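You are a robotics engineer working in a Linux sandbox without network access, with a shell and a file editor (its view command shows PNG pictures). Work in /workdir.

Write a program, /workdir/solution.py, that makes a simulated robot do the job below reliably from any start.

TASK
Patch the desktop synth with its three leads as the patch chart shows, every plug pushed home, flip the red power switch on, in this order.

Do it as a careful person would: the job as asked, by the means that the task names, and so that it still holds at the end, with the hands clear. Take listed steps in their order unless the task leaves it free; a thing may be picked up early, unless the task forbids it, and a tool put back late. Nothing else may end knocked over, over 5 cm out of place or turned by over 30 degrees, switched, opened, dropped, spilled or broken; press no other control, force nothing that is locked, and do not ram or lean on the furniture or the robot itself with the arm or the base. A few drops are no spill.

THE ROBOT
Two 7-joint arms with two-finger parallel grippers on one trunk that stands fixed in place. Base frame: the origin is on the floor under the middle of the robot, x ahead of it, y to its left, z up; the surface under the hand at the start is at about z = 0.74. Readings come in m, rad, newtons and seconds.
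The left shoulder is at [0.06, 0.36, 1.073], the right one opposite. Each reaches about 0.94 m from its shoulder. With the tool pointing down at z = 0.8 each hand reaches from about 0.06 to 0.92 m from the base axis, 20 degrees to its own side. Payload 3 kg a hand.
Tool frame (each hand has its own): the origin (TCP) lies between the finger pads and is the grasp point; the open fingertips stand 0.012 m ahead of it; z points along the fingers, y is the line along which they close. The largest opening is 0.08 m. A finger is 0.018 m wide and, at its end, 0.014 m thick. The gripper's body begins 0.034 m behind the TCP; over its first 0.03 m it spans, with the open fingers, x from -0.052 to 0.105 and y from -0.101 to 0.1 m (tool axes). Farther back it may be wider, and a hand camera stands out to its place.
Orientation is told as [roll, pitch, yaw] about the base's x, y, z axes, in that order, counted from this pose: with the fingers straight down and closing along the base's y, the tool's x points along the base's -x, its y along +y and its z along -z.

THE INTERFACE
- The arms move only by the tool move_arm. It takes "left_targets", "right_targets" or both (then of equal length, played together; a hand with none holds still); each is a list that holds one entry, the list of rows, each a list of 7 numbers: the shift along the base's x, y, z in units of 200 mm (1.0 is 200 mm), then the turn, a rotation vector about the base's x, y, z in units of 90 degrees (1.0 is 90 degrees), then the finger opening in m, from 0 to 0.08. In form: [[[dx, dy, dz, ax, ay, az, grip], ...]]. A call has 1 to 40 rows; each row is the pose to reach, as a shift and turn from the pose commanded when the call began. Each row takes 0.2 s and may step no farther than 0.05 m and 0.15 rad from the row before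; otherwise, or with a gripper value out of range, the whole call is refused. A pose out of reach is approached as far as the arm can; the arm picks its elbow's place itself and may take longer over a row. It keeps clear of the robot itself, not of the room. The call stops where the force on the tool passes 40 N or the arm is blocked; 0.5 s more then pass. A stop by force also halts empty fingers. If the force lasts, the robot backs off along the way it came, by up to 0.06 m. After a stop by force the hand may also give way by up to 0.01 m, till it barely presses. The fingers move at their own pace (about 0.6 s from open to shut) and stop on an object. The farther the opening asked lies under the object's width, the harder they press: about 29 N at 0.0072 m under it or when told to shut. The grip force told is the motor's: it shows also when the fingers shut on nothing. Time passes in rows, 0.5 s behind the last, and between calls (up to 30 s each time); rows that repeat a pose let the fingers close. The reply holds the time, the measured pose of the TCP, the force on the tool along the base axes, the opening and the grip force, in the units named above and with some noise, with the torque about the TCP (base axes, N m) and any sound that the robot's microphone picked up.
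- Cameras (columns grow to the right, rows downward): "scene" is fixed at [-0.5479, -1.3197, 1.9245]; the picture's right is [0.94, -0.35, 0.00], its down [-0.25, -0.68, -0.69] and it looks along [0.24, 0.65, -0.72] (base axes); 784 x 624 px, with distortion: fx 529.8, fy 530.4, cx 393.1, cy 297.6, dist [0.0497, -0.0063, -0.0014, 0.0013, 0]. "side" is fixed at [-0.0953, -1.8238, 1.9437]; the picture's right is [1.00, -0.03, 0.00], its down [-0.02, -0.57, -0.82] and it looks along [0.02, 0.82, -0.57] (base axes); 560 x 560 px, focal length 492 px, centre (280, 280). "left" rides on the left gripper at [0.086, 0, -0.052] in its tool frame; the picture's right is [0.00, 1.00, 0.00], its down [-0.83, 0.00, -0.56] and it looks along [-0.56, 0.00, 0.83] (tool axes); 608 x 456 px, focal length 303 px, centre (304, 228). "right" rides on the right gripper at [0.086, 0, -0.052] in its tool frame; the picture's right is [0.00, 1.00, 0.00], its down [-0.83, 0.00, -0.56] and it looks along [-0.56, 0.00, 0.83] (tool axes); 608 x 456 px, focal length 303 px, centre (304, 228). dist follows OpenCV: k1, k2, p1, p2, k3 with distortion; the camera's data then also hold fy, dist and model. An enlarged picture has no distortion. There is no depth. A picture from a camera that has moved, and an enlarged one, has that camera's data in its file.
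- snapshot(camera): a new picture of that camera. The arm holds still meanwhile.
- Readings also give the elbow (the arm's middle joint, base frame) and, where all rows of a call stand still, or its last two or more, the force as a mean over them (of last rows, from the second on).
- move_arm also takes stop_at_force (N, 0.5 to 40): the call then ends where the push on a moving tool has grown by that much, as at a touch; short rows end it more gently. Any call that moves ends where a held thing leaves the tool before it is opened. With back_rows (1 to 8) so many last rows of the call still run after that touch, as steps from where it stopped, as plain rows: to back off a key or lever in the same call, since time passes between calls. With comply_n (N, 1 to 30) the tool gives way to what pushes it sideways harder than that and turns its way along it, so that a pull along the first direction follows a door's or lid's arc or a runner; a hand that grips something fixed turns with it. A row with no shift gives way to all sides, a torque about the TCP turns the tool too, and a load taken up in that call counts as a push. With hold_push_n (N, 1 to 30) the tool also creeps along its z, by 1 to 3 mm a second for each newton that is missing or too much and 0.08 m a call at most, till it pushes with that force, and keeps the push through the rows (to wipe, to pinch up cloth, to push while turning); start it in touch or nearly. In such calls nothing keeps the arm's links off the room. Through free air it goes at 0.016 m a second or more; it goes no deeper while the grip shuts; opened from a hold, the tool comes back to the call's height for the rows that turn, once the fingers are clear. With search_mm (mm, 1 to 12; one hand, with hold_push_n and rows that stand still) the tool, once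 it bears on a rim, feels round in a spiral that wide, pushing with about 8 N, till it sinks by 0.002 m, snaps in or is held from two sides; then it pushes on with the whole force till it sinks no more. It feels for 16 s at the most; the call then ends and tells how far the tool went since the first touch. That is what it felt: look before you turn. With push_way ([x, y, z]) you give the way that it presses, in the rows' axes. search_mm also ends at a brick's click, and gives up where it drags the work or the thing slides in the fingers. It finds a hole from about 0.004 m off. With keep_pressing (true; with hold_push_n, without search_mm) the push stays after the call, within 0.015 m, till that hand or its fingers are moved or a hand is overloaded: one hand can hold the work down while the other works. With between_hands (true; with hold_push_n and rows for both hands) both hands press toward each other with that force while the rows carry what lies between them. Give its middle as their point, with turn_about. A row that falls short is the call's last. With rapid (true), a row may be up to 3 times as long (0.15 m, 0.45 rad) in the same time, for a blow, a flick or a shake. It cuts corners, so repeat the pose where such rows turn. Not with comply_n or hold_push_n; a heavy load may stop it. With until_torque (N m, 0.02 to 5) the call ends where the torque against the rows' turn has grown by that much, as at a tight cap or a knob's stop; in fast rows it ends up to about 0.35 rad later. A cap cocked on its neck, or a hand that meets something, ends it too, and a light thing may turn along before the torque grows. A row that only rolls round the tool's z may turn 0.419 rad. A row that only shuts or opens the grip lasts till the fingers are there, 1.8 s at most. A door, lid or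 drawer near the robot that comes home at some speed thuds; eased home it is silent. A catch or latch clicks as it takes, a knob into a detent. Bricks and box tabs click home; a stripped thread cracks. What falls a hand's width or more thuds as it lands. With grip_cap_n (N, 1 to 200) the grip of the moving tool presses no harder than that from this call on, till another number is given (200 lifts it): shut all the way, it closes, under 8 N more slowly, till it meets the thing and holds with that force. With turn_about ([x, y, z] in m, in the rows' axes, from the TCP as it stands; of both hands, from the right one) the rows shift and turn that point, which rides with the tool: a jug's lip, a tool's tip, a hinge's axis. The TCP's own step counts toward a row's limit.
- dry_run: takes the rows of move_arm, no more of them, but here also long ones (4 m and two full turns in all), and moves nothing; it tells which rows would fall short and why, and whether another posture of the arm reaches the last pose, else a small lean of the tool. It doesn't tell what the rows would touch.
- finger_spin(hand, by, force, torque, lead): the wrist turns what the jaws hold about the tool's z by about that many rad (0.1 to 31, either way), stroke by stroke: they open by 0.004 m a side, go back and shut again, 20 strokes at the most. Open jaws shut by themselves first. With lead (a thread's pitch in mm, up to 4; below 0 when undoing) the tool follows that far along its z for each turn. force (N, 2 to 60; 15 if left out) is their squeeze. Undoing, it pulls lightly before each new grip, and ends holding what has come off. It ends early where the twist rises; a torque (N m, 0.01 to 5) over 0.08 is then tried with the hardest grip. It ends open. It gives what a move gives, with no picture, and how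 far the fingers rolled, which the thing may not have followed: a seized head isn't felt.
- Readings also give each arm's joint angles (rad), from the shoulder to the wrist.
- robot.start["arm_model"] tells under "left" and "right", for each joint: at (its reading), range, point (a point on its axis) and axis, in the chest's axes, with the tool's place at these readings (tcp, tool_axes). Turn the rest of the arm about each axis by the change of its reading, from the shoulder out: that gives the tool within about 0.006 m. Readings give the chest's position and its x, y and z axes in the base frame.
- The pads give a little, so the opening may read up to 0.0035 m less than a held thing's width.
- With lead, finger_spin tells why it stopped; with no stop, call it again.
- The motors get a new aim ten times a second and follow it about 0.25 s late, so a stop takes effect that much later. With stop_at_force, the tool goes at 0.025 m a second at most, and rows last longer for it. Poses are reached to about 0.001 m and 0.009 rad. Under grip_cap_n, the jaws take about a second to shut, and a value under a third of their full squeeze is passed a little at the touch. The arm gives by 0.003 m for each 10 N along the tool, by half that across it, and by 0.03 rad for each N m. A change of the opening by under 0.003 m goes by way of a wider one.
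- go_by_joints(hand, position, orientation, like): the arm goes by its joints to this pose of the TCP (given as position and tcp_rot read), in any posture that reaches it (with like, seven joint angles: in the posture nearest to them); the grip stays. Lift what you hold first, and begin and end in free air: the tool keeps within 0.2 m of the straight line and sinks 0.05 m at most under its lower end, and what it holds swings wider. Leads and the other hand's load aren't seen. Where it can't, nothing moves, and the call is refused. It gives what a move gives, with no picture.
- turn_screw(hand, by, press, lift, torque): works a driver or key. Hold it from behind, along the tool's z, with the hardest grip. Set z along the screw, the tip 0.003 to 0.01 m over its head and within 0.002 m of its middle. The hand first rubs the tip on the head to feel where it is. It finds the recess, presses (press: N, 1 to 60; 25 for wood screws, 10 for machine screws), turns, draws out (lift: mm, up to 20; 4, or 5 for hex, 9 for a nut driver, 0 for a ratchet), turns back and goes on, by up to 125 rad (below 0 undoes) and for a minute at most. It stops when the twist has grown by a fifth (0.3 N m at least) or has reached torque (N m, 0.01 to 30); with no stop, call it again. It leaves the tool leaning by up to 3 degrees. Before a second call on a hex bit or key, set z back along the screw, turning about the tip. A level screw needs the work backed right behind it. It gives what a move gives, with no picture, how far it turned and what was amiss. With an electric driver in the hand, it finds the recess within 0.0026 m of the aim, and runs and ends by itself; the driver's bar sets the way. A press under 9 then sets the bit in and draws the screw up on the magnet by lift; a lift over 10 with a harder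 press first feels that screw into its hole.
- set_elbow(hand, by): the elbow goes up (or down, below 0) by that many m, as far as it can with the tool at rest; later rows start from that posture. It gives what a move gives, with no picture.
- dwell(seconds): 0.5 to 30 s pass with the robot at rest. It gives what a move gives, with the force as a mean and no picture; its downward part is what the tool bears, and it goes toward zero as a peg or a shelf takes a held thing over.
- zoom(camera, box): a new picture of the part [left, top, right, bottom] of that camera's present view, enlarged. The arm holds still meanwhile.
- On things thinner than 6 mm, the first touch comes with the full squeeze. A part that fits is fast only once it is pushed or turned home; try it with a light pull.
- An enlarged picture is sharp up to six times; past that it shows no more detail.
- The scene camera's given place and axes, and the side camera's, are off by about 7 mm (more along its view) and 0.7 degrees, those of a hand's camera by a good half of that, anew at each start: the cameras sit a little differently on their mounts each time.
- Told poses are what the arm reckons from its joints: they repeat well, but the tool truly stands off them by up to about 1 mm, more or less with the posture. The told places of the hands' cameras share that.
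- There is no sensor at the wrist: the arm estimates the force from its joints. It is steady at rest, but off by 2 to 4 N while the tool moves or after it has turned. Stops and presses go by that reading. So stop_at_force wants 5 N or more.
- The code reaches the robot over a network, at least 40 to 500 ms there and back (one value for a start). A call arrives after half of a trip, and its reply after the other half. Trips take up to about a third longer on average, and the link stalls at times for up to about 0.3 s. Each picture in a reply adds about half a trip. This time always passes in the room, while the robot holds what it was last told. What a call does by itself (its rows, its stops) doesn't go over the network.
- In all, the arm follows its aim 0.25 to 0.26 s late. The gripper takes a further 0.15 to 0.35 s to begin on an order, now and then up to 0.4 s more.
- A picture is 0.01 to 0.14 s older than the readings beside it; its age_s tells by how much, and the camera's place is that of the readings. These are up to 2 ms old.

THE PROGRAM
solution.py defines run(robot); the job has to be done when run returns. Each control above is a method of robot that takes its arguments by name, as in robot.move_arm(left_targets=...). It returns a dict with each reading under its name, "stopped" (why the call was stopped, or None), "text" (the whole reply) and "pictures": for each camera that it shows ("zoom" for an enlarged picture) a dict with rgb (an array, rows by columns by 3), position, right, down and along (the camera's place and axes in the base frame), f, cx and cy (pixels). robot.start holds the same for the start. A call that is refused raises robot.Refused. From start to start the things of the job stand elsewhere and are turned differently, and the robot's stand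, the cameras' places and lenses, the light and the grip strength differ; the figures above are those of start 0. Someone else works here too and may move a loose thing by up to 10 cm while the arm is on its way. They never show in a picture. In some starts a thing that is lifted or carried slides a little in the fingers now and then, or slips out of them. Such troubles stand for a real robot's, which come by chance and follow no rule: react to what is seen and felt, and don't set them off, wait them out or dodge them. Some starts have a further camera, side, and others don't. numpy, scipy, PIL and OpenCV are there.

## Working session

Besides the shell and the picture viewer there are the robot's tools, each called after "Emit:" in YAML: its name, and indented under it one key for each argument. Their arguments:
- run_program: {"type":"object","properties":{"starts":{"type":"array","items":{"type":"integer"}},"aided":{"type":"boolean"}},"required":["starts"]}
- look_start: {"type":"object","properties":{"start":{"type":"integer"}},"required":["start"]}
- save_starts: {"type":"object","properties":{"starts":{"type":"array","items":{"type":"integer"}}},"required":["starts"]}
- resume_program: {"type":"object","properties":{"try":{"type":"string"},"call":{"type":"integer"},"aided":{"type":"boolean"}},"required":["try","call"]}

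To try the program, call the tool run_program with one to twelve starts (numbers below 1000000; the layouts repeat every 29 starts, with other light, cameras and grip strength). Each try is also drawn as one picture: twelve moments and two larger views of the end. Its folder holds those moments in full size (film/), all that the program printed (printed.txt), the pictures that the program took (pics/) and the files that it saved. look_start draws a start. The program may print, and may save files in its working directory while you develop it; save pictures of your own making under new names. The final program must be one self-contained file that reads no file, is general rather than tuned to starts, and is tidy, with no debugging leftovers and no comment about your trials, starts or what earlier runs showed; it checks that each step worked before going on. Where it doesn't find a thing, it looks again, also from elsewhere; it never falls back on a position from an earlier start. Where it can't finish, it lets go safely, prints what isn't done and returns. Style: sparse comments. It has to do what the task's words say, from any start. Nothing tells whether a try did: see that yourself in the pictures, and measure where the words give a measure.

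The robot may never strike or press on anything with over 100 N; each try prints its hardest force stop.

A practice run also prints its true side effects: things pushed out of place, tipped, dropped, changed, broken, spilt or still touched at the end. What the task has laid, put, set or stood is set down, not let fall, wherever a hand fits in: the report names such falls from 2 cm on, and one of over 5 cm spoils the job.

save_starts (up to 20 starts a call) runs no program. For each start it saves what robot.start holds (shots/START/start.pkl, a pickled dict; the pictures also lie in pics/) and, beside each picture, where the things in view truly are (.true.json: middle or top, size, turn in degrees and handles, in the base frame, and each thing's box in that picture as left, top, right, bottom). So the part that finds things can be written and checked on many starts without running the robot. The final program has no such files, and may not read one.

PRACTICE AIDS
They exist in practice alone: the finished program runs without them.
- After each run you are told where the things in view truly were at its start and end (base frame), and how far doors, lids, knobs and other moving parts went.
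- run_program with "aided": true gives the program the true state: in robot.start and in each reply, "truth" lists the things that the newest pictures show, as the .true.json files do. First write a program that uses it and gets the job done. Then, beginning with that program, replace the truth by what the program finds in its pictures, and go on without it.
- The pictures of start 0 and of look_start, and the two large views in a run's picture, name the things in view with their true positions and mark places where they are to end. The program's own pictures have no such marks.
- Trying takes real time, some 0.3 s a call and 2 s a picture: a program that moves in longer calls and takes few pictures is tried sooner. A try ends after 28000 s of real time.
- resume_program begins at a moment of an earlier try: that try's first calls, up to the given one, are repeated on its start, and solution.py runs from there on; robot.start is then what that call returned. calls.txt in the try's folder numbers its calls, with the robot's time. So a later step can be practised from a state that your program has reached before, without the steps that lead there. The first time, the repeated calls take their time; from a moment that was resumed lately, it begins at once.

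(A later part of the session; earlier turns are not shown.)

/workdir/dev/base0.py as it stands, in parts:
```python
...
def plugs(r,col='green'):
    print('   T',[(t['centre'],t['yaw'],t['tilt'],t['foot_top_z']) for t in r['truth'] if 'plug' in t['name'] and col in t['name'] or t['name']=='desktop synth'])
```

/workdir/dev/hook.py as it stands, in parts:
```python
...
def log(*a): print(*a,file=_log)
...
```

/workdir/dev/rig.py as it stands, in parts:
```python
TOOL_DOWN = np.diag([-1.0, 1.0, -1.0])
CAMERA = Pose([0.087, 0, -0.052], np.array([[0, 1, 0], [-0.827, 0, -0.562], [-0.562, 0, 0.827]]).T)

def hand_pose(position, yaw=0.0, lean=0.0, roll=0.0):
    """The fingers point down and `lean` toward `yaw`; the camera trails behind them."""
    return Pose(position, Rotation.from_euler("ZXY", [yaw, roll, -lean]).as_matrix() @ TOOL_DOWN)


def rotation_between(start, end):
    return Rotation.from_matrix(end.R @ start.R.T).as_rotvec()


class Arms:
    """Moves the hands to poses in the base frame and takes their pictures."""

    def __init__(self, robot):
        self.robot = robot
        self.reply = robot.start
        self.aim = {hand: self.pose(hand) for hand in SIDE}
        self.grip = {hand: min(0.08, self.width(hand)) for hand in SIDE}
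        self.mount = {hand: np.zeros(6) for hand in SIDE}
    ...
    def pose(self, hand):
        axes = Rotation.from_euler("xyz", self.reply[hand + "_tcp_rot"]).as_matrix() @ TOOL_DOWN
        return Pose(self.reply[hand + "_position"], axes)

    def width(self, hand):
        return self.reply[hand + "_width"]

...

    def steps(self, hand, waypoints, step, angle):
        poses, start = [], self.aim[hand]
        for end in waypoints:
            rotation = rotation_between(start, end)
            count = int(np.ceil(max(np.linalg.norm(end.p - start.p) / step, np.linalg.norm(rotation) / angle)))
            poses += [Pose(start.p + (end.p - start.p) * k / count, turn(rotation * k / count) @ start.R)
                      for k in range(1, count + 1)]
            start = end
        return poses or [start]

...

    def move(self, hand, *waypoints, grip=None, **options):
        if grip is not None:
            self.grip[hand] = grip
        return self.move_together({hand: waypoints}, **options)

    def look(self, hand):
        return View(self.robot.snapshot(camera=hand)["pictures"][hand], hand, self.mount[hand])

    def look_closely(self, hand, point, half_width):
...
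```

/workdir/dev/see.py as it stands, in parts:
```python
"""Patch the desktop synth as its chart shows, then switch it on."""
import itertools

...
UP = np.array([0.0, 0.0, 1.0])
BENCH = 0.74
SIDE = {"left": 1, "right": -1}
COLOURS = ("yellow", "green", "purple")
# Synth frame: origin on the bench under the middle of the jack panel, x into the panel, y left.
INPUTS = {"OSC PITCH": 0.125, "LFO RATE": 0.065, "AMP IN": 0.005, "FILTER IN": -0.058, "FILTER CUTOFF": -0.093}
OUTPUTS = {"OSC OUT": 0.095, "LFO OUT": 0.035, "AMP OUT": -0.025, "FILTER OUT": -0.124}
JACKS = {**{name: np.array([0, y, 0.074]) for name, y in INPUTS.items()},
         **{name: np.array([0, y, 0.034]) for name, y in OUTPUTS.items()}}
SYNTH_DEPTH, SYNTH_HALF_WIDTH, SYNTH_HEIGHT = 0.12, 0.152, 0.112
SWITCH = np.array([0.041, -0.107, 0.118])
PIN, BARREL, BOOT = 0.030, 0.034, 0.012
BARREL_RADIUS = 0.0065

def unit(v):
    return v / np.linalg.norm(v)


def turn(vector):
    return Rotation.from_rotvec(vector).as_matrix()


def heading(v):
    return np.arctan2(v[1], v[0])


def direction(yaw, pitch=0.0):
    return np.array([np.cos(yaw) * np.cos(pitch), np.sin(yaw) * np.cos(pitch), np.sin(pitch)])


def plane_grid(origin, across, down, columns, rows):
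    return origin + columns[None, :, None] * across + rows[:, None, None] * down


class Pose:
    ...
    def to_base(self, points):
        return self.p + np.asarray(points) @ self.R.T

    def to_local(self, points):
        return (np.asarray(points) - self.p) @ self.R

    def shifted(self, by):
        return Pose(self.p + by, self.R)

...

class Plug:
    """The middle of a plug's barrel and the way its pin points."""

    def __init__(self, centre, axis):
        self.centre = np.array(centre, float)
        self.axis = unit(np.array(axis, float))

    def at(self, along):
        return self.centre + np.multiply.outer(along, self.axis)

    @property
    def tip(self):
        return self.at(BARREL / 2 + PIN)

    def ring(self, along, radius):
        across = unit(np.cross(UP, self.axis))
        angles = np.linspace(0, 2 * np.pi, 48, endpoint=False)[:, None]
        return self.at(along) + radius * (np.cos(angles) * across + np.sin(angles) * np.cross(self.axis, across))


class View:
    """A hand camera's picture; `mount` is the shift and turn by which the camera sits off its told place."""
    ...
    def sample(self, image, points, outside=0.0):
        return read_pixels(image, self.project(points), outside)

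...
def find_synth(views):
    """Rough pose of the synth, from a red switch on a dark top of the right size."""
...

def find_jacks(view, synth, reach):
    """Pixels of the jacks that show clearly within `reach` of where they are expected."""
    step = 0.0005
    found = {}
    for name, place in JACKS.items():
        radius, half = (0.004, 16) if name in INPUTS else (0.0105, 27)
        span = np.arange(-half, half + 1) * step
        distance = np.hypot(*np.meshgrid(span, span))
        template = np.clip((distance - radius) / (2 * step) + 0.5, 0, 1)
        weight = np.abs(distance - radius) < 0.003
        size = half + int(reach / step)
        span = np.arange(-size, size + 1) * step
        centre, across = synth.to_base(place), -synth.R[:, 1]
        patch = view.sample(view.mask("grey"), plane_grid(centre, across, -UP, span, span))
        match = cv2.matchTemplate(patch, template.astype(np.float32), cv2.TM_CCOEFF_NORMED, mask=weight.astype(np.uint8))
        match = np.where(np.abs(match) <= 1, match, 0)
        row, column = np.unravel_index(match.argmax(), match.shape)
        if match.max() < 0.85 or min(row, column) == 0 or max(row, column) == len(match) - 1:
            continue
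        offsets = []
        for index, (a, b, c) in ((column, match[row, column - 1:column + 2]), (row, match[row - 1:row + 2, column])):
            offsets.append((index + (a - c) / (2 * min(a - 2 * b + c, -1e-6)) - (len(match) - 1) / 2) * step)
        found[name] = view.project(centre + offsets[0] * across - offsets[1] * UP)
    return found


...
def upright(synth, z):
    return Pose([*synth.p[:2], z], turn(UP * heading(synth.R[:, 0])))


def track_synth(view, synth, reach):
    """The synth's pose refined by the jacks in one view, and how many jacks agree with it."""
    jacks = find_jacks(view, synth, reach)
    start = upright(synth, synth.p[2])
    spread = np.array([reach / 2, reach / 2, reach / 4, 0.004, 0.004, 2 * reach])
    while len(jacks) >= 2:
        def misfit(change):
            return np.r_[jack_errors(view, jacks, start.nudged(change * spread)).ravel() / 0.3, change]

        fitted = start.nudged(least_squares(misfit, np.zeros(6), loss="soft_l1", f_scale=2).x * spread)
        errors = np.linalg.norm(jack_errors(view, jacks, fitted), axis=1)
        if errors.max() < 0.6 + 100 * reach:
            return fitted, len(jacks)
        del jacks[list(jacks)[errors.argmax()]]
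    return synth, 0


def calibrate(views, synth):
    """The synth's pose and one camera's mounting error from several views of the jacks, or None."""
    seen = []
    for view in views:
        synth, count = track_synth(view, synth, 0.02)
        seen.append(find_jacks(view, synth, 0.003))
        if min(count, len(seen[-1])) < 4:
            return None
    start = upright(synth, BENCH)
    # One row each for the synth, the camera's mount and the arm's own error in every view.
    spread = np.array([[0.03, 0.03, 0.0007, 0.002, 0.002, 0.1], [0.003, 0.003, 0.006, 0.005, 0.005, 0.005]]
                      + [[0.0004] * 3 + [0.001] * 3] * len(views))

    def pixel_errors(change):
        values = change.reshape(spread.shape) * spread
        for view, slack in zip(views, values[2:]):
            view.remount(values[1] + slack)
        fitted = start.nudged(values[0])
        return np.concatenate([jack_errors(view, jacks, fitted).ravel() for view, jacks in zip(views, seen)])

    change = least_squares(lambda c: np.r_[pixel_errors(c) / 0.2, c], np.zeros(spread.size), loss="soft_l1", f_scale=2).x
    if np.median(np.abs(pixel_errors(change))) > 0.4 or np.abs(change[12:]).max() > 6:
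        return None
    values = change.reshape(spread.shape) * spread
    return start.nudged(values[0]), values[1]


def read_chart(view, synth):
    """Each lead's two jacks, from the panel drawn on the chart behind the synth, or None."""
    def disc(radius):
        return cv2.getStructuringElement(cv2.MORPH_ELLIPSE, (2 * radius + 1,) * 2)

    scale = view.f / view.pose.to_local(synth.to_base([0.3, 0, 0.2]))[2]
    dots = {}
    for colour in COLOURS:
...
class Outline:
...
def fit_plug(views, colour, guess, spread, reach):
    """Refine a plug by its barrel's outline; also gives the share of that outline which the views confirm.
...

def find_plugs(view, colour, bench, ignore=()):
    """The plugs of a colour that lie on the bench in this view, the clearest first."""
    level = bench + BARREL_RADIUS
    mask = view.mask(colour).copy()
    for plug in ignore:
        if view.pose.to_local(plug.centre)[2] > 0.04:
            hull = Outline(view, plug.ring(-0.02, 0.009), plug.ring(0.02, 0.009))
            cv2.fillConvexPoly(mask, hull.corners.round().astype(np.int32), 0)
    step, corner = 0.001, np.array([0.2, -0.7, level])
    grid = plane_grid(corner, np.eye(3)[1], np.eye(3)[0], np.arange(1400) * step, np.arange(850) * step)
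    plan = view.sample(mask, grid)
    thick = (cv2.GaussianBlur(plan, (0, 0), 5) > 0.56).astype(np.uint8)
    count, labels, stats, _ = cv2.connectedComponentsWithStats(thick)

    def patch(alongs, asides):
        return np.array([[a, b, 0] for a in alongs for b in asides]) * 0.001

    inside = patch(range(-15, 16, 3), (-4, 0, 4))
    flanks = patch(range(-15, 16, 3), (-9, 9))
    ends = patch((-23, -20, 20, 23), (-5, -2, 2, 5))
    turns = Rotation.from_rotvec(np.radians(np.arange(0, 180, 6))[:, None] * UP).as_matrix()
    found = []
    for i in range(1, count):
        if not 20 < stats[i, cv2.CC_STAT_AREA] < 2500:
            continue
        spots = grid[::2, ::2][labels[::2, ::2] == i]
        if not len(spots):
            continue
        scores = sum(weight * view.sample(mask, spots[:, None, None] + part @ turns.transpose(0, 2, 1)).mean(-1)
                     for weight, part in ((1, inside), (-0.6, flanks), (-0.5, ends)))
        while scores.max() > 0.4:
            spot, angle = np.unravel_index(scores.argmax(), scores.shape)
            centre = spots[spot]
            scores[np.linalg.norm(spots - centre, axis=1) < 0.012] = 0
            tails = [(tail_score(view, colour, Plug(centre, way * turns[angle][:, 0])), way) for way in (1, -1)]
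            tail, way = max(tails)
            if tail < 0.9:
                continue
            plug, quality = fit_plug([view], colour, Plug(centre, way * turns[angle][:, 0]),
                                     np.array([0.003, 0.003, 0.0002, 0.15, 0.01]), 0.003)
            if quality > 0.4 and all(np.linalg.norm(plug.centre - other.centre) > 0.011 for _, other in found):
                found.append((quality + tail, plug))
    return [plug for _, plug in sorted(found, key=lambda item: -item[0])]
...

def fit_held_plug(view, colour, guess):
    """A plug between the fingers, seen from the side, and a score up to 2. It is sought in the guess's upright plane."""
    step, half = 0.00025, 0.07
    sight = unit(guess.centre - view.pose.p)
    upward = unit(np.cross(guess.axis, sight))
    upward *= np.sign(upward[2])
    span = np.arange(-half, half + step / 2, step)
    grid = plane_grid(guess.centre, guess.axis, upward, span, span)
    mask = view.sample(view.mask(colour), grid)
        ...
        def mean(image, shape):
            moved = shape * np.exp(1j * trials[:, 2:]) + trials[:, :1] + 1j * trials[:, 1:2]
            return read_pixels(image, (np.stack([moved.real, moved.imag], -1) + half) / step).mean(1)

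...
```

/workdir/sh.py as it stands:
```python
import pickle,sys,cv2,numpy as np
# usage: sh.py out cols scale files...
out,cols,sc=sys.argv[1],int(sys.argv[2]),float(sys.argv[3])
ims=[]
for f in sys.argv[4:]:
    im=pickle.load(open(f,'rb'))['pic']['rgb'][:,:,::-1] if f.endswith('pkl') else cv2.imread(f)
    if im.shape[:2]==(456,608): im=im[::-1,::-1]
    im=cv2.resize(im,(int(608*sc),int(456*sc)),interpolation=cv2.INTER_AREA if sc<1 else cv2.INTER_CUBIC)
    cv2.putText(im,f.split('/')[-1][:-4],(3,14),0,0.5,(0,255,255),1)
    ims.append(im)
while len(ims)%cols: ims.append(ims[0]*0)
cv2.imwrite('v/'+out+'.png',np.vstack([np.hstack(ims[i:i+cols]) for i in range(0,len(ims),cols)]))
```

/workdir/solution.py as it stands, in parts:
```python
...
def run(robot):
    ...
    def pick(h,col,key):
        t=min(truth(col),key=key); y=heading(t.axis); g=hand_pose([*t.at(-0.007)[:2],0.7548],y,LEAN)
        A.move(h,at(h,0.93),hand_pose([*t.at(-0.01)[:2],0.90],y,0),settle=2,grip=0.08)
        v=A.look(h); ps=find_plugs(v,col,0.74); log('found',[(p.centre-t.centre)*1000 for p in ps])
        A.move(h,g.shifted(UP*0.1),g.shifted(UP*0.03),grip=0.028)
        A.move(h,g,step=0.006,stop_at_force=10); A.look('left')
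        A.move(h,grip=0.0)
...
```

View /workdir/v/a.png

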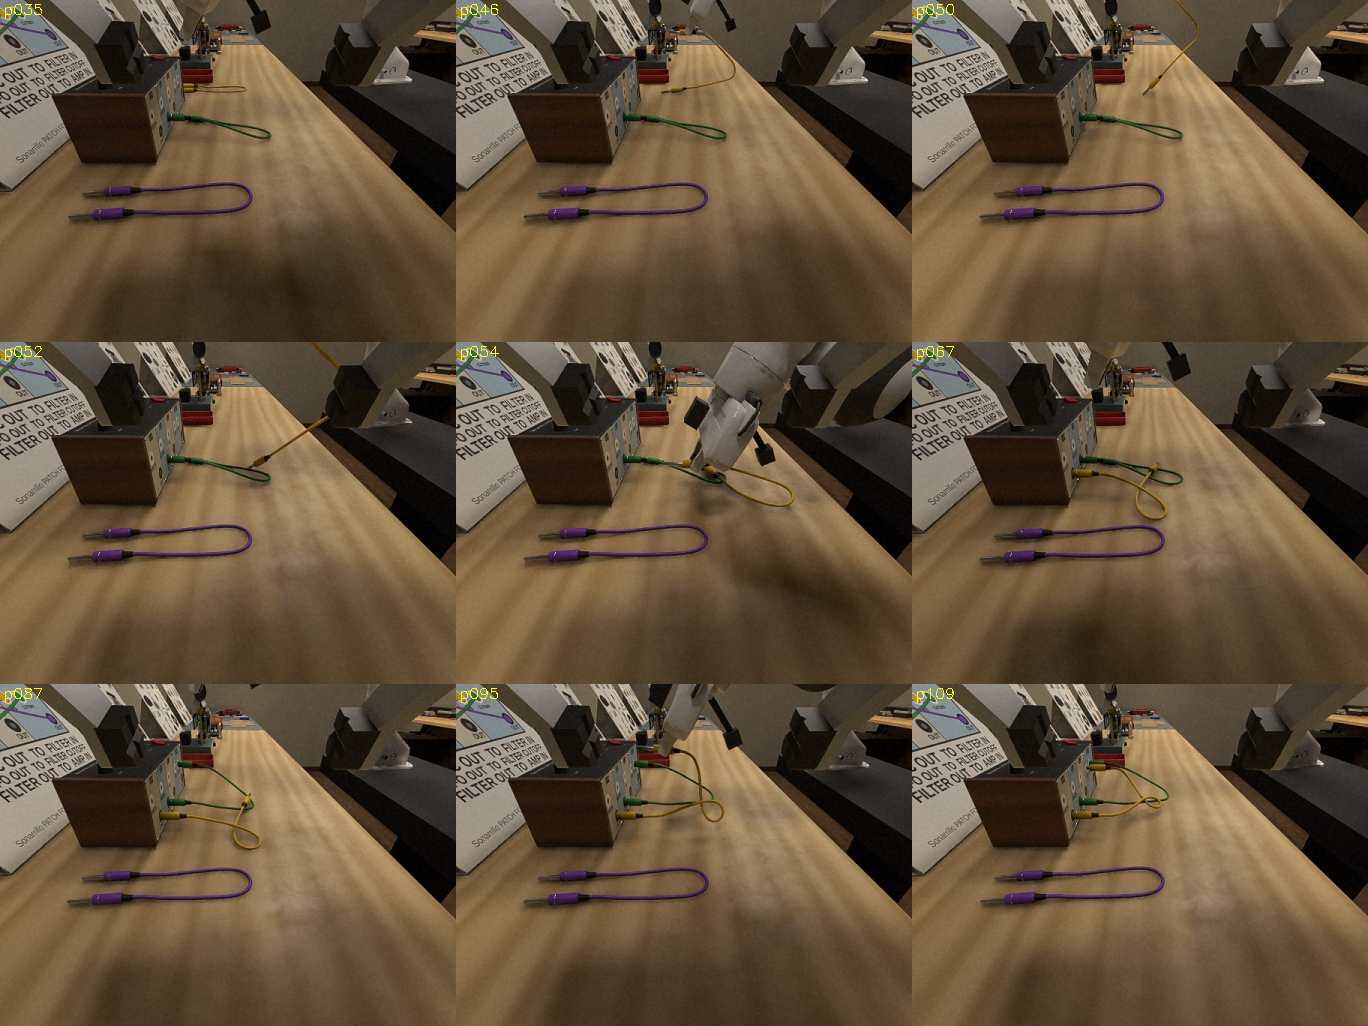

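```bash
cd /workdir && cp dev/see.py dev/see_v1.py && python - <<'E'
s=open('dev/see.py').read()
s=s.replace('''def find_jacks(view, synth, reach):
    """Pixels of the jacks that show clearly within `reach` of where they are expected."""
    step = 0.0005
    found = {}
    for name, place in JACKS.items():
''','''def find_jacks(view, synth, reach, taken=()):
    """Pixels of the empty jacks that show clearly within `reach` of where they are expected."""
    step = 0.0005
    found = {}
    for name, place in JACKS.items():
        if name in taken:
            continue
''')
s=s.replace('''def track_synth(view, synth, reach):''','''def track_synth(view, synth, reach, taken=(), height_doubt=0.001):''')
s=s.replace('''    jacks = find_jacks(view, synth, reach)
    start = upright(synth, synth.p[2])
    spread = np.array([reach / 2, reach / 2, reach / 4, 0.004, 0.004, 2 * reach])''','''    jacks = find_jacks(view, synth, reach, taken)
    start = upright(synth, BENCH)
    spread = np.array([reach / 2, reach / 2, height_doubt, 0.004, 0.004, 2 * reach])''')
s=s.replace("synth, count = track_synth(view, synth, 0.02)","synth, count = track_synth(view, synth, 0.02, height_doubt=0.005)")
s=s.replace('''def find_plugs(view, colour, bench, ignore=()):
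    """The plugs of a colour that lie on the bench in this view, the clearest first."""
    level = bench + BARREL_RADIUS
''','''def patch(alongs, asides):
    """A flat pattern of points, given in millimetres, in every one of the HEADINGS."""
    return np.array([[a, b, 0] for a in alongs for b in asides]) * 0.001 @ HEADINGS.transpose(0, 2, 1)


def bench_grid(step, height):
    return plane_grid(BENCH_CORNER + UP * height, np.eye(3)[1], np.eye(3)[0],
                      np.arange(0, 1.4, step), np.arange(0, 0.9, step))


def find_plugs(view, colour, ignore=()):
    """The plugs of a colour that lie on the bench in this view, the clearest first."""
''')
s=s.replace('''    step, corner = 0.001, np.array([0.2, -0.7, level])
    grid = plane_grid(corner, np.eye(3)[1], np.eye(3)[0], np.arange(1400) * step, np.arange(850) * step)
''','''    grid = bench_grid(0.001, BARREL_RADIUS)
''')
s=s.replace('''
    def patch(alongs, asides):
        return np.array([[a, b, 0] for a in alongs for b in asides]) * 0.001

''','')
s=s.replace('''    turns = Rotation.from_rotvec(np.radians(np.arange(0, 180, 6))[:, None] * UP).as_matrix()
''','')
s=s.replace("part @ turns.transpose(0, 2, 1)","part").replace("turns[angle]","HEADINGS[angle]")
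s=s.replace('''        patch = view.sample(view.mask("grey"), plane_grid(centre, across, -UP, span, span))
        match = cv2.matchTemplate(patch,''','''        panel = view.sample(view.mask("grey"), plane_grid(centre, across, -UP, span, span))
        match = cv2.matchTemplate(panel,''')
s=s.replace('''BENCH = 0.74
''','''HEADINGS = Rotation.from_rotvec(np.radians(np.arange(0, 180, 6))[:, None] * UP).as_matrix()
BENCH = 0.74
BENCH_CORNER = np.array([0.2, -0.7, BENCH])
''')
s=s.replace('''def fit_held_plug(''','''def find_cable(view, colour):
    """Short straight stretches of a cable, placed as if they lay on the bench."""
    mask, grid = view.mask(colour), bench_grid(0.002, 0.002)
    spots = grid[view.sample(mask, grid) > 0.5][:6000]
    if not len(spots):
        return []
    scores = sum(weight * view.sample(mask, spots[:, None, None] + patch(range(-10, 11, 4), asides)).mean(-1)
                 for weight, asides in ((1, (-1, 1)), (-2, (-9, -6, 6, 9))))
    stretches = []
    while scores.max() > 0.55:
        spot, angle = np.unravel_index(scores.argmax(), scores.shape)
        stretches.append(Rod(spots[spot], HEADINGS[angle][:, 0]))
        scores[np.linalg.norm(spots - spots[spot], axis=1) < 0.012] = 0
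    return stretches


def fit_held_plug(''')
s=s.replace('''class Plug:
    """The middle of a plug's barrel and the way its pin points."""

    def __init__(self, centre, axis):
        self.centre = np.array(centre, float)
        self.axis = unit(np.array(axis, float))

    def at(self, along):
        return self.centre + np.multiply.outer(along, self.axis)

''','''class Rod:
    def __init__(self, centre, axis):
        self.centre = np.array(centre, float)
        self.axis = unit(np.array(axis, float))

    def at(self, along):
        return self.centre + np.multiply.outer(along, self.axis)


class Plug(Rod):
    """The middle of a plug's barrel and the way its pin points."""

''')
open('dev/see.py','w').write(s)
E
cat > dev/room.py <<'E'


def box_surface(*ranges):
    axes = [np.linspace(low, high, int(np.ceil(abs(high - low) / 0.007)) + 1) for low, high in ranges]
    points = np.array(list(itertools.product(*axes)))
    return points[((points == points.min(0)) | (points == points.max(0))).any(1)]


# The gripper in its tool frame: palm, body, connector, camera, its bracket and the wrist; then one finger.
GRIPPER = np.concatenate([box_surface(*box) for box in (
    ((-0.021, 0.021), (-0.103, 0.103), (-0.06, -0.036)), ((-0.03, 0.03), (-0.1, 0.1), (-0.115, -0.06)),
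    ((-0.052, -0.028), (-0.017, 0.017), (-0.084, -0.047)), ((0.072, 0.108), (-0.02, 0.02), (-0.083, -0.049)),
    ((0.03, 0.072), (-0.008, 0.008), (-0.083, -0.06)), ((-0.045, 0.045), (-0.045, 0.045), (-0.16, -0.115)))])
FINGER = np.concatenate([box_surface((-0.009, 0.009), (0, 0.014), (-0.008, 0.012)),
                         box_surface((-0.0105, 0.0105), (0, 0.02), (-0.02, -0.008)),
                         box_surface((-0.0105, 0.0105), (0, 0.027), (-0.036, -0.02))])


def seated_plug(synth, jack, out=0.0):
    return Plug(synth.to_base(JACKS[jack] - [BARREL / 2 + out, 0, 0]), synth.R[:, 0])


def bare_bench(view):
    """The pixels that show wood or a lead."""
    shades = np.log(cv2.GaussianBlur(view.rgb, (0, 0), 1.2) + 4)
    tint = -np.diff(shades, axis=2)
    wood = np.median(tint[:len(tint) // 3].reshape(-1, 2), axis=0)
    bare = (np.abs(tint - wood) < [0.13, 0.24]).all(2) & (shades[..., 0] > np.median(shades[..., 0]) - 1.3)
    return np.max([bare] + [view.mask(colour) for colour in COLOURS], axis=0).astype(np.float32)


class Relief:
    """How high things stand on the bench, with a margin; whatever isn't recognised counts as tall."""

    CELL, TALL, TRAY = 0.002, 0.17, 0.032

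    def __init__(self, views, synth, taken):
        grid = bench_grid(self.CELL, 0)
        x, y, _ = np.moveaxis(synth.to_local(grid), 2, 0)
        off_synth = np.maximum(np.abs(x - SYNTH_DEPTH / 2) - SYNTH_DEPTH / 2, np.abs(y) - SYNTH_HALF_WIDTH)
        bare = np.max([view.sample(bare_bench(view), grid) for view in views], axis=0) > 0.5
        red = np.max([view.sample(view.mask("red"), grid) for view in views], axis=0) > 0.5
        tray = cv2.morphologyEx((red & ~bare).astype(np.uint8), cv2.MORPH_OPEN, disc(2))
        tray = cv2.morphologyEx(tray, cv2.MORPH_CLOSE, disc(12))
        other = ~bare & (tray == 0) & (off_synth > 0) & (grid[..., 0] > 0.45)
        other = cv2.morphologyEx(other.astype(np.uint8), cv2.MORPH_OPEN, disc(7))
        self.heights = np.maximum(self.TRAY * cv2.dilate(tray, disc(3)), self.TALL * cv2.dilate(other, disc(8)))
        self.add(off_synth < 0.007, SYNTH_HEIGHT + np.where(x > 0.02, 0.028, 0.006))
        self.cables = np.zeros_like(self.heights)
        for jack in taken:
            _, across, height = JACKS[jack]
            behind = -x - BARREL - BOOT
            self.add((np.abs(y - across) < 0.009) & (x < 0) & (behind < 0.002), height + 0.009)
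            stub = (np.abs(y - across) < 0.005) & (behind > 0)
            self.cables[stub] = height - 0.6 * behind[stub]

    def add(self, cells, height):
        self.heights = np.maximum(self.heights, cells * height)

    def cells(self, points):
        index = np.rint((np.asarray(points) - BENCH_CORNER)[..., :2] / self.CELL).astype(int)
        return tuple(np.moveaxis(np.clip(index, 0, np.array(self.heights.shape) - 1), -1, 0))

    def height(self, points):
        return self.heights[self.cells(points)]

    def with_plugs(self, plugs):
        relief, marks = copy.copy(self), np.zeros(self.heights.shape, np.uint8)
        for plug in plugs:
            marks[self.cells(plug.at(np.linspace(-0.014, 0.014, 20)))] = 1
        relief.add(cv2.dilate(marks, disc(3)), 0.01)
        return relief

    def widened(self, by):
        relief = copy.copy(self)
        relief.heights = cv2.dilate(self.heights, disc(round(by / self.CELL)))
        return relief

    def clearance(self, pose, opening):
        """How far the gripper stays above solid things, and above the cables that leave the seated plugs."""
        finger = FINGER + [0, opening / 2, 0]
        points = pose.to_base(np.concatenate([GRIPPER, finger, finger * [1, -1, 1]]))
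        cells, rise = self.cells(points), points[:, 2] - BENCH
        return (rise - self.heights[cells]).min(), (rise - self.cables[cells]).min()
E
python - <<'E'
s=open('/workdir/dev/see.py').read()
s=s.replace('''    def disc(radius):
        return cv2.getStructuringElement(cv2.MORPH_ELLIPSE, (2 * radius + 1,) * 2)

''','').replace('''def plane_grid(''','''def disc(radius):
    return cv2.getStructuringElement(cv2.MORPH_ELLIPSE, (2 * radius + 1,) * 2)


def plane_grid(''').replace("import itertools","import copy\nimport itertools")
open('/workdir/dev/see.py','w').write(s)
E
cat > dev/lib.py <<'E'
import pickle,glob,time,os
for _f in ('see','rig','room','act'):
    if os.path.exists(f'/workdir/dev/{_f}.py'): exec(compile(open(f'/workdir/dev/{_f}.py').read(),f'/workdir/dev/{_f}.py','exec'))
np.set_printoptions(precision=1,suppress=True,linewidth=200)
def L(f,h=None,m=None):
    d=pickle.load(open(f,'rb')); v=View(d['pic'],h or d['hand'],m if m is not None else d.get('mount',np.zeros(6))); v.truth=d['reply'].get('truth'); v.last=d['last']; v.d=d; return v
def tplugs(truth,col):
    out=[]
    for t in truth or []:
        if t['name']==col+' synth plug':
            d=direction(np.radians(t['yaw']+90),np.radians(t['tilt']-90)); out.append(Plug(np.array(t['centre'])-0.009*d,d))
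    return out
def plan_img(views,rel=None):
    g=bench_grid(0.002,0); ims=[v.sample(v.rgb,g) for v in views]
    im=ims[0] if len(ims)==1 else np.where(g[...,1:2]>0,ims[0],ims[1])
    im=np.ascontiguousarray(im[...,::-1].clip(0,255).astype(np.uint8))
    if rel is not None:
        for lo,c in((0.005,(255,255,0)),(0.05,(0,255,0)),(0.15,(255,0,255))):
            cv2.drawContours(im,cv2.findContours((rel.heights>lo).astype(np.uint8),cv2.RETR_LIST,1)[0],-1,c,1)
    return im
E
cat > dev/t5.py <<'E'
exec(open('dev/lib.py').read())
ims=[]
for R in sorted(glob.glob('runs/005*')):
    p=find_synth([L(f'{R}/ov_{h}.pkl',h) for h in SIDE]); M={}
    for h in SIDE: S,M[h]=calibrate([L(f'{R}/cal_{h}{i}.pkl',h) for i in range(3)],p)
    vs=[L(f'{R}/ov_{h}.pkl',h,M[h]) for h in SIDE]
    q=find_synth(vs); print('rough',(q.p-S.p)*1000,np.degrees(heading(q.R[:,0])-heading(S.R[:,0])).round(1),[((t.p-S.p)*1000,c) for t,c in(track_synth(v,q,0.015) for v in vs)])
    t=time.time(); rel=Relief(vs,S,['FILTER CUTOFF']); t1=time.time()
    im=plan_img(vs,rel)
    for c,v in zip(COLOURS,(vs[1],vs[1],vs[0])):
        for r in find_cable(v,c): cv2.line(im,*[tuple(int(k) for k in rel.cells(r.at(a))[::-1]) for a in(-.004,.004)],(255,255,255),1)
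    print(t1-t,time.time()-t1,len(GRIPPER))
    ims.append(im[::-1,::-1])
ims.append(ims[0]*0)
cv2.imwrite('v/a.png',np.vstack([np.hstack(ims[i:i+2]) for i in(0,2,4)]))
E
python dev/t5.py
```

```text
rough [-0.9  0.5 -0. ] -0.2 [(array([ 1. , -0.7, -0.5]), 9), (array([-0.2, -0.3, -0.1]), 8)]
0.1981511116027832 0.23572587966918945 2940
rough [-1.7 -1.7 -0. ] 0.0 [(array([-0.3, -0.1, -0.1]), 9), (array([-0.9, -0.4, -0. ]), 9)]
0.15430617332458496 0.15700483322143555 2940
rough [-2.9 -1.9  0. ] 1.3 [(array([-0.4, -0.3, -0.2]), 5), (array([-0.4, -0.2, -0. ]), 7)]
0.1486959457397461 0.12673568725585938 2940
rough [-2.2 -2.2 -0.1] -0.0 [(array([-1.6, -1.1, -0.3]), 9), (array([-1. , -0.8, -0.1]), 9)]
0.15477561950683594 0.13936662673950195 2940
rough [-3.4  4.2  0.1] 0.2 [(array([-0.4,  1.8, -1.6]), 9), (array([-0.2, -0.1,  0.1]), 9)]
0.15635967254638672 0.197188138961792 2940
```

View /workdir/v/a.png

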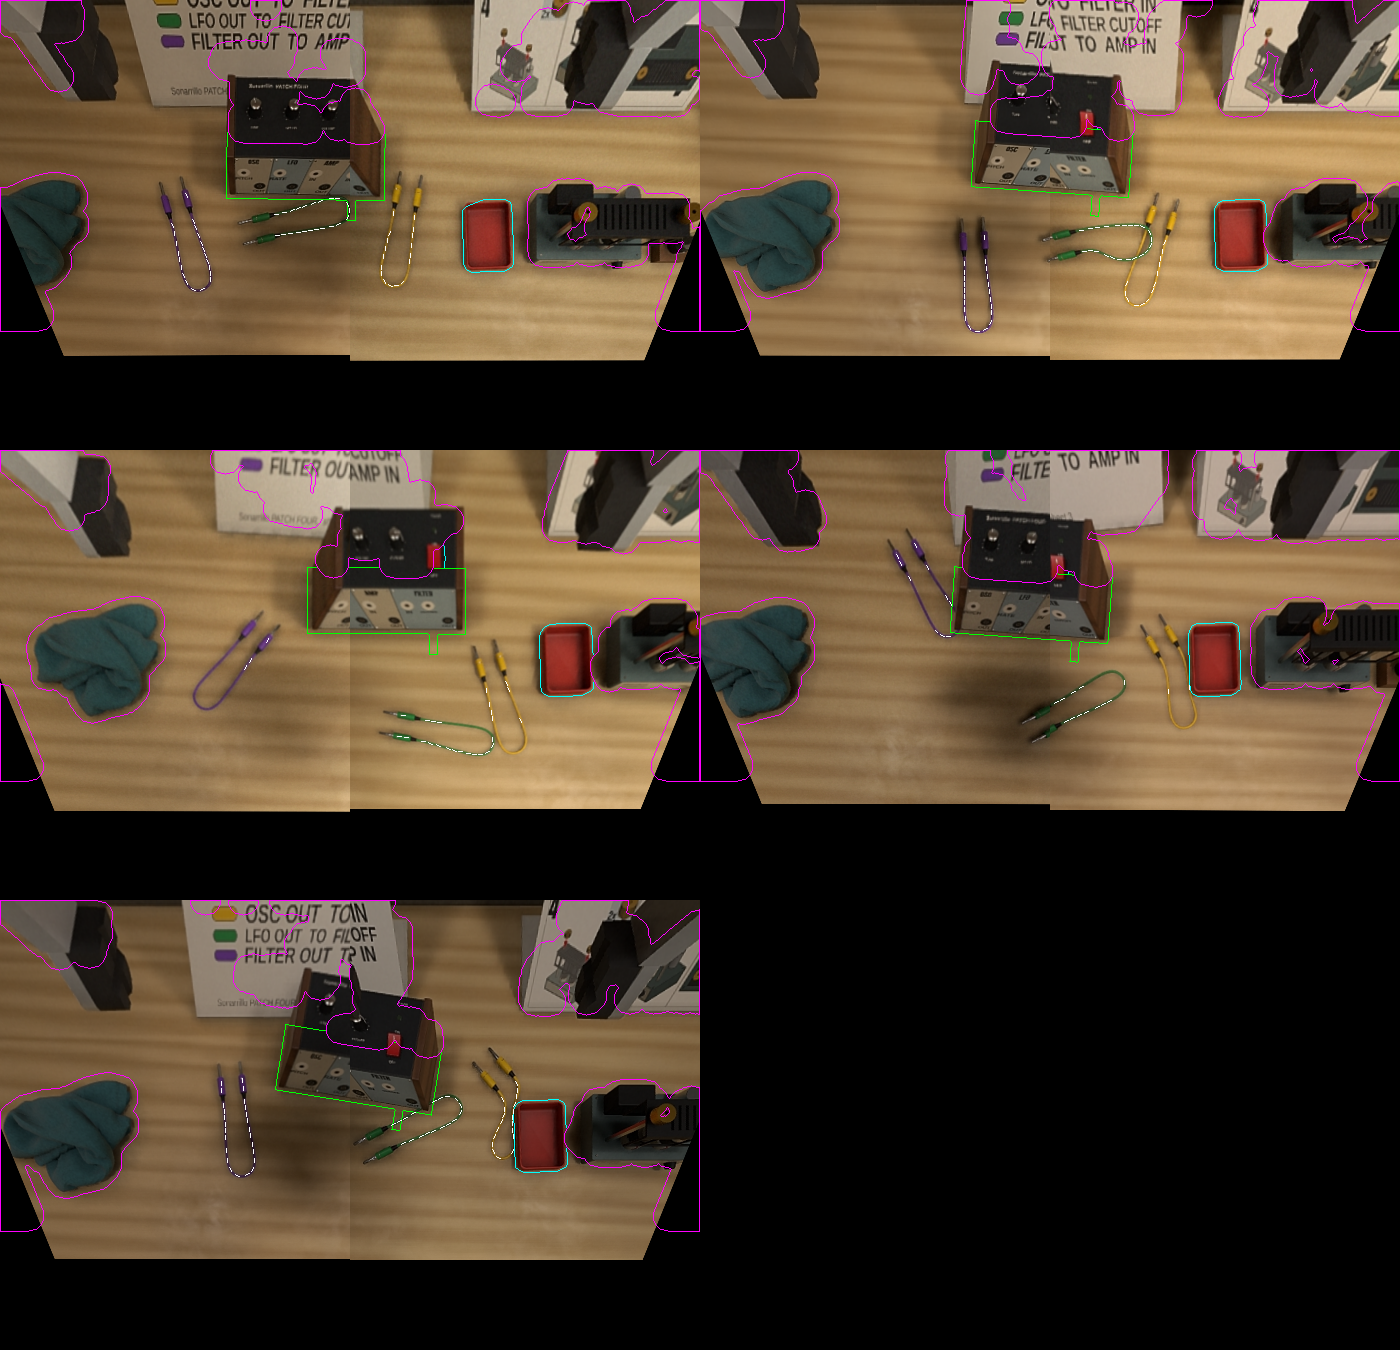

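```bash
cd /workdir && cat > dev/t6.py <<'E'
exec(open('dev/lib.py').read())
np.set_printoptions(precision=2)
for R in sorted(glob.glob('runs/005*')):
  for h in SIDE:
    v=L(f'{R}/ov_{h}.pkl',h)
    shades = np.log(cv2.GaussianBlur(v.rgb, (0, 0), 1.2) + 4); tint = np.ascontiguousarray(-np.diff(shades, axis=2))
    wood = np.median(tint[:len(tint) // 3].reshape(-1, 2), axis=0)
    def reg(x0,x1,y0,y1):
        g=plane_grid(np.array([x0,y0,.74]),np.eye(3)[0],np.eye(3)[1],np.arange(0,x1-x0,.002),np.arange(0,y1-y0,.002))
        return np.percentile(v.sample(tint,g).sum(2)/wood.sum(),[2,20,50,98])
    cy={'13':.2,'14':-.18,'2':.15,'3':-.15,'9':.2}[R.split('start')[1]]
    print(R,h,wood,'near',reg(.42,.55,0 if h=='left' else -.4,.4 if h=='left' else 0),'far',reg(.8,.88,.2 if h=='left' else -.5,.5 if h=='left' else -.25),'chart',reg(.96,.99,cy-.03,cy+.03))
E
python dev/t6.py; python sh.py a 2 1.0 start0/pics/000_scene.png start0/pics/000_side.png
```

```text
runs/005_start13 left [0.26 0.42] near [0.81 0.95 0.99 1.14] far [0.25 1.05 1.13 1.32] chart [0.42 0.42 0.43 0.45]
runs/005_start13 right [0.19 0.39] near [0.84 0.93 1.02 1.26] far [1.   1.04 1.13 1.24] chart [0.2  0.21 0.32 0.35]
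runs/005_start14 left [0.22 0.38] near [0.3  0.93 0.99 1.16] far [1.06 1.11 1.19 1.29] chart [0.32 0.34 0.36 0.59]
runs/005_start14 right [0.22 0.41] near [0.87 0.95 1.03 1.44] far [0.99 1.04 1.12 1.22] chart [0.38 0.38 0.39 0.4 ]
runs/005_start2 left [0.22 0.39] near [0.87 0.94 0.99 1.17] far [1.03 1.06 1.11 1.23] chart [0.37 0.38 0.39 0.44]
runs/005_start2 right [0.2  0.41] near [0.69 0.91 0.98 1.3 ] far [0.99 1.02 1.09 1.22] chart [0.22 0.23 0.25 1.29]
runs/005_start3 left [0.22 0.36] near [0.77 0.9  0.99 1.23] far [0.31 1.04 1.1  1.24] chart [0.58 0.63 0.66 0.88]
runs/005_start3 right [0.23 0.35] near [0.86 0.93 0.99 1.2 ] far [0.98 1.01 1.08 1.2 ] chart [0.33 0.33 0.33 0.35]
runs/005_start9 left [0.23 0.35] near [0.82 0.93 0.98 1.19] far [0.4  1.08 1.16 1.28] chart [0.11 0.35 0.36 0.41]
runs/005_start9 right [0.22 0.36] near [0.84 0.93 1.   1.18] far [0.69 1.03 1.12 1.24] chart [0.28 0.3  0.32 0.57]
```

View /workdir/v/a.png

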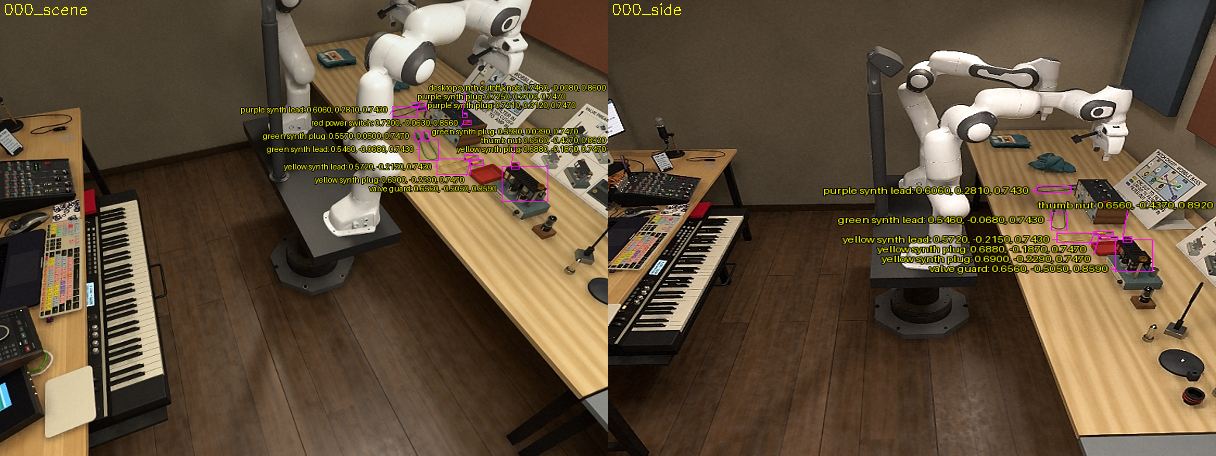

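```bash
cd /workdir && python - <<'E'
s=open('dev/room.py').read()
s=s.replace('''    bare = (np.abs(tint - wood) < [0.13, 0.24]).all(2) & (shades[..., 0] > np.median(shades[..., 0]) - 1.3)
''','''    bare = ((np.abs(tint - wood) < [0.13, 0.24]).all(2) & (tint.sum(2) > wood.sum() - 0.18)
            & (shades[..., 0] > np.median(shades[..., 0]) - 1.3))
''')
open('dev/room.py','w').write(s)
s=open('dev/rig.py').read()
a=s.index('    def steps('); b=s.index('    def move(self, hand')
s=s[:a]+'''    def rows(self, paths, step, angle):
        rows, starts = [], {hand: self.aim[hand] for hand in paths}
        for waypoints in zip(*paths.values()):
            ends = dict(zip(paths, waypoints))
            gaps = np.array([gap(starts[hand], ends[hand]) for hand in paths]) / [step, angle]
            count = int(np.ceil(gaps.max() - 1e-6))
            rows += [{hand: between(starts[hand], ends[hand], k / count) for hand in paths} for k in range(1, count + 1)]
            starts = ends
        return rows or [starts]

    def move_together(self, paths, step=0.04, angle=0.14, settle=0, **options):
        """Follow each hand's waypoints; tells whether the hands got there."""
        rows = self.rows(paths, step, angle)
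        rows += rows[-1:] * settle
        for first in range(0, len(rows), 40):
            batch = rows[first:first + 40]
            targets = {hand + "_targets": [[self.command(hand, row[hand]) for row in batch]] for hand in paths}
            self.aim.update(batch[-1])
            self.reply = self.robot.move_arm(**targets, **options)
            self.heard += "".join(line for line in self.reply["text"].splitlines() if line.startswith("heard"))
            if self.reply["stopped"] or any(self.is_short(hand) for hand in paths):
                self.take_bearings(paths)
                return False
        if settle > 1:
            self.take_bearings(paths)
        return True

    def command(self, hand, pose):
        start = self.aim[hand]
        return np.r_[(pose.p - start.p) / 0.2, rotation_between(start, pose) / (np.pi / 2), self.grip[hand]].tolist()

    def is_short(self, hand):
        distance, angle = gap(self.pose(hand), self.aim[hand])
        return distance > 0.012 or angle > 0.08

    def take_bearings(self, hands):
        self.aim.update({hand: self.pose(hand) for hand in hands})

'''+s[b:]
s=s.replace('''class Arms:''','''def gap(start, end):
    return np.linalg.norm(end.p - start.p), np.linalg.norm(rotation_between(start, end))


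def between(start, end, share):
    return Pose(start.p + (end.p - start.p) * share, turn(rotation_between(start, end) * share) @ start.R)


def yaw_of(pose):
    return heading(np.cross(pose.R[:, 1], UP))


def arm_span(hand, pose):
    return pose.to_base(WRIST) - SHOULDER * [1, SIDE[hand], 1]


def stretch(hand, pose):
    """The share of the arm's comfortable reach that a pose takes."""
    x, y, z = arm_span(hand, pose)
    return np.hypot(np.hypot(x, y) - 0.088, z) / 0.705


def twist(hand, pose):
    """The share of the wrist's comfortable turn that a pose takes."""
    outward = SIDE[hand] * (yaw_of(pose) - heading(arm_span(hand, pose)))
    return max(outward / np.radians(100), abs(yaw_of(pose)) / np.radians(165))


def reaches(hand, pose):
    return stretch(hand, pose) < 1 and twist(hand, pose) < 1


def within_reach(hand, pose):
    while stretch(hand, pose) > 0.99 and pose.p[0] > 0.3:
        pose = pose.shifted([-0.005, 0, 0])
    return pose


class Arms:''')
s=s.replace('''CAMERA = ''','''SHOULDER, WRIST = np.array([0.06, 0.36, 1.073]), np.array([0, 0, -0.207])
OTHER = {"left": "right", "right": "left"}
CAMERA = ''')
open('dev/rig.py','w').write(s)
E
cat > dev/act.py <<'E'


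LEAN = np.radians(30)
GRIP_BACK = 0.011
TRAVEL_HEIGHT, HANG_HEIGHT = 0.22, 0.38
OVERVIEWS = ((0.56, 0.22), (0.47, 0.16), (0.62, 0.3))
GENTLY = {"step": 0.005, "angle": 0.06, "stop_at_force": 13}


class Setback(Exception):
    """A step didn't work."""


class Grasp:
    """A way to take a plug or a stretch of cable off the bench."""

    def __init__(self, hand, rod, skew, lean, slack):
        self.hand, self.rod, self.skew, self.lean = hand, rod, skew, lean
        self.is_plug = isinstance(rod, Plug)
        thickness = 2 * BARREL_RADIUS if self.is_plug else CABLE
        self.opening = thickness / abs(np.cos(skew)) + 0.021 * abs(np.tan(skew)) + slack
        self.pose = self.pose_at(rod.at(-GRIP_BACK * self.is_plug), heading(rod.axis) + skew)
        self.cost = (abs(np.sin(skew)) * 3 + (0.015 - slack) * 40 + 0.1 * (hand == "left")
                     + 2 * max(0, twist(hand, self.pose) - 0.7) + 10 * max(0, stretch(hand, self.pose) - 0.95))

    def pose_at(self, spot, yaw):
        fingertips = 0.012 * np.cos(self.lean) + 0.0095 * abs(np.sin(self.lean)) - 0.0007 * (not self.is_plug)
        return hand_pose([*spot[:2], BENCH + fingertips], yaw, self.lean)


class Lead:
    """What a view shows of a lead: its loose plugs and its cable."""

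    def __init__(self, view, colour, seated, relief):
        self.view, self.colour = view, colour
        self.plugs = [plug for plug in find_plugs(view, colour, seated) if relief.is_open(plug.centre)][:2 - len(seated)]
        self.cable = [rod for rod in find_cable(view, colour) if relief.is_open(rod.centre)
                      and all(np.linalg.norm(rod.centre - plug.centre) > 0.035 for plug in self.plugs)]

    def side_of(self, plug):
        """1 if the rest of the lead lies to this plug's left, else -1."""
        rest = [rod.centre for rod in (self.plugs if len(self.plugs) > 1 else self.cable)] or [plug.centre]
        return 1 if (np.mean(rest, axis=0) - plug.centre) @ np.cross(UP, plug.axis) > 0 else -1


class Job:
    def __init__(self, robot):
        self.arms = Arms(robot)
        self.synth = self.chart = self.relief = self.views = None
        self.plugged = {}
        self.home = set()
        self.held = None
        self.misses = []
        self.viewpoint = 0
        self.powered = False

    def work(self):
        self.attempt(self.study_chart)
        for hand in SIDE:
            self.attempt(self.calibrate, hand)
        for _ in range(4):
            for jack, colour in self.patches():
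                if jack not in self.plugged:
                    self.attempt(self.patch, jack, colour, tries=8)
                if jack not in self.home:
                    self.attempt(self.press_home, jack)
            self.attempt(self.check_plugs)
            if len(self.home) == len(self.patches()):
                self.attempt(self.switch_on)
                return

    def attempt(self, step, *arguments, tries=4):
        self.misses = []
        for self.viewpoint in range(tries):
            try:
                return step(*arguments)
            except Setback:
                self.put_down()
                if self.viewpoint == tries - 1:
                    raise

    def patches(self):
        """Jacks and their colours. The lower row goes first, as the gripper needs the room above it."""
        order = ["LFO OUT", "AMP OUT", "OSC OUT", "FILTER OUT", "FILTER CUTOFF", "AMP IN", "FILTER IN", "LFO RATE", "OSC PITCH"]
        return [(jack, colour) for jack in order for colour in COLOURS if jack in self.chart[colour]]

    def undone(self):
        if self.chart is None:
            return ["all three leads", "the power switch"]
        plugs = [f"the {colour} plug in {jack}" for jack, colour in self.patches() if jack not in self.home]
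        return plugs + ["the power switch"] * (not self.powered)

    # Getting about

    def facing(self, place, yaw=0.0, lean=LEAN):
        return hand_pose(self.synth.to_base(place), heading(self.synth.R[:, 0]) + yaw, lean)

    def above(self, pose, height=TRAVEL_HEIGHT):
        return pose.shifted(UP * max(0, BENCH + height - pose.p[2]))

    def fly(self, hand, pose, grip, settle=0):
        """Take one hand to a pose in free air and the other out of its way."""
        idle = OTHER[hand]
        self.arms.grip[hand] = grip
        if not self.arms.move_together({
                hand: [self.above(self.arms.aim[hand]), pose],
                idle: [self.above(self.arms.aim[idle]), hand_pose([0.42, 0.55 * SIDE[idle], BENCH + 0.36])]}, settle=settle):
            raise Setback("the way is blocked")

    def lower(self, hand, pose, settle=0):
        if not self.arms.move(hand, pose, settle=settle, **GENTLY):
            raise Setback("the hand met something")

    def clear_hands(self):
        x, y = OVERVIEWS[self.viewpoint % len(OVERVIEWS)]
        self.arms.move_together({hand: [self.above(self.arms.aim[hand])] for hand in SIDE}, step=0.025)
        self.arms.grip = dict.fromkeys(SIDE, 0.08)
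        self.arms.move_together({hand: [hand_pose([x, y * side, BENCH + 0.38], lean=-0.175)]
                                 for hand, side in SIDE.items()}, settle=2)

    # Looking

    def survey(self):
        self.clear_hands()
        self.views = [self.arms.look(hand) for hand in SIDE]
        self.locate_synth(self.views)
        self.relief = Relief(self.views, self.synth, self.plugged)

    def locate_synth(self, views):
        rough = find_synth(views)
        if rough is None:
            raise Setback("the synth isn't in sight")
        self.synth = max((track_synth(view, rough, 0.015, self.plugged) for view in views), key=lambda fit: fit[1])[0]

    def follow_synth(self, view, reach):
        """Update the synth's pose if the view confirms it."""
        synth, count = track_synth(view, self.synth, reach, self.plugged)
        if count:
            self.synth = track_synth(view, synth, 0.003, self.plugged)[0]
        return count > 0

    def study_chart(self):
        self.survey()
        hand = list(SIDE)[self.viewpoint % 2]
        place = [-0.05 - 0.03 * self.viewpoint, 0, 0.36]
        self.fly(hand, within_reach(hand, self.facing(place, lean=np.radians(25))), 0.08, settle=2)
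        self.chart = read_chart(self.arms.look(hand), self.synth)
        if self.chart is None:
            raise Setback("the chart can't be read")

    def calibrate(self, hand):
        if self.viewpoint:
            self.survey()
        side, back = SIDE[hand], 0.01 * self.viewpoint
        views = []
        for place, yaw, lean in (([-0.05, 0, 0.17], 0, 0), ([-0.07, 0.09 * side, 0.17], -0.6 * side, 0.4)):
            self.fly(hand, within_reach(hand, self.facing(np.subtract(place, [back, 0, 0]), yaw, lean)), 0.08, settle=3)
            views.append(self.arms.look(hand))
        if not sees_switch(views[-1], self.synth, 0.02):
            raise Setback("the synth has moved")
        low = self.facing([-0.07 - back, 0, 0.09])
        self.arms.move(hand, self.above(low, 0.17))
        self.lower(hand, low, settle=3)
        views.append(self.arms.look(hand))
        fit = calibrate(views, self.synth)
        if fit is None:
            raise Setback("the jacks don't show clearly")
        self.synth, self.arms.mount[hand] = fit

    def anchor(self, colour):
        return next((jack for jack, plug in self.plugged.items() if plug == colour), None)

    def spots_of(self, colour):
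        grid = bench_grid(0.002, 0.004)
        spots = np.concatenate([grid[view.sample(view.mask(colour), grid) > 0.5] for view in self.views])
        return spots[self.relief.is_open(spots)]

    def inspect(self, colour):
        spots = self.spots_of(colour)[::3]
        if len(spots) < 10:
            raise Setback(f"the {colour} lead isn't in sight")
        near = np.linalg.norm(spots[:, None] - spots, axis=2) < 0.2
        spots = spots[near[near.sum(1).argmax()]]
        middle = np.percentile(spots, [3, 97], axis=0).mean(0)
        seated = [seated_plug(self.synth, jack) for jack, plug in self.plugged.items() if plug == colour]
        leads = []
        for hand in sorted(SIDE, key=lambda hand: -SIDE[hand] * middle[1]):
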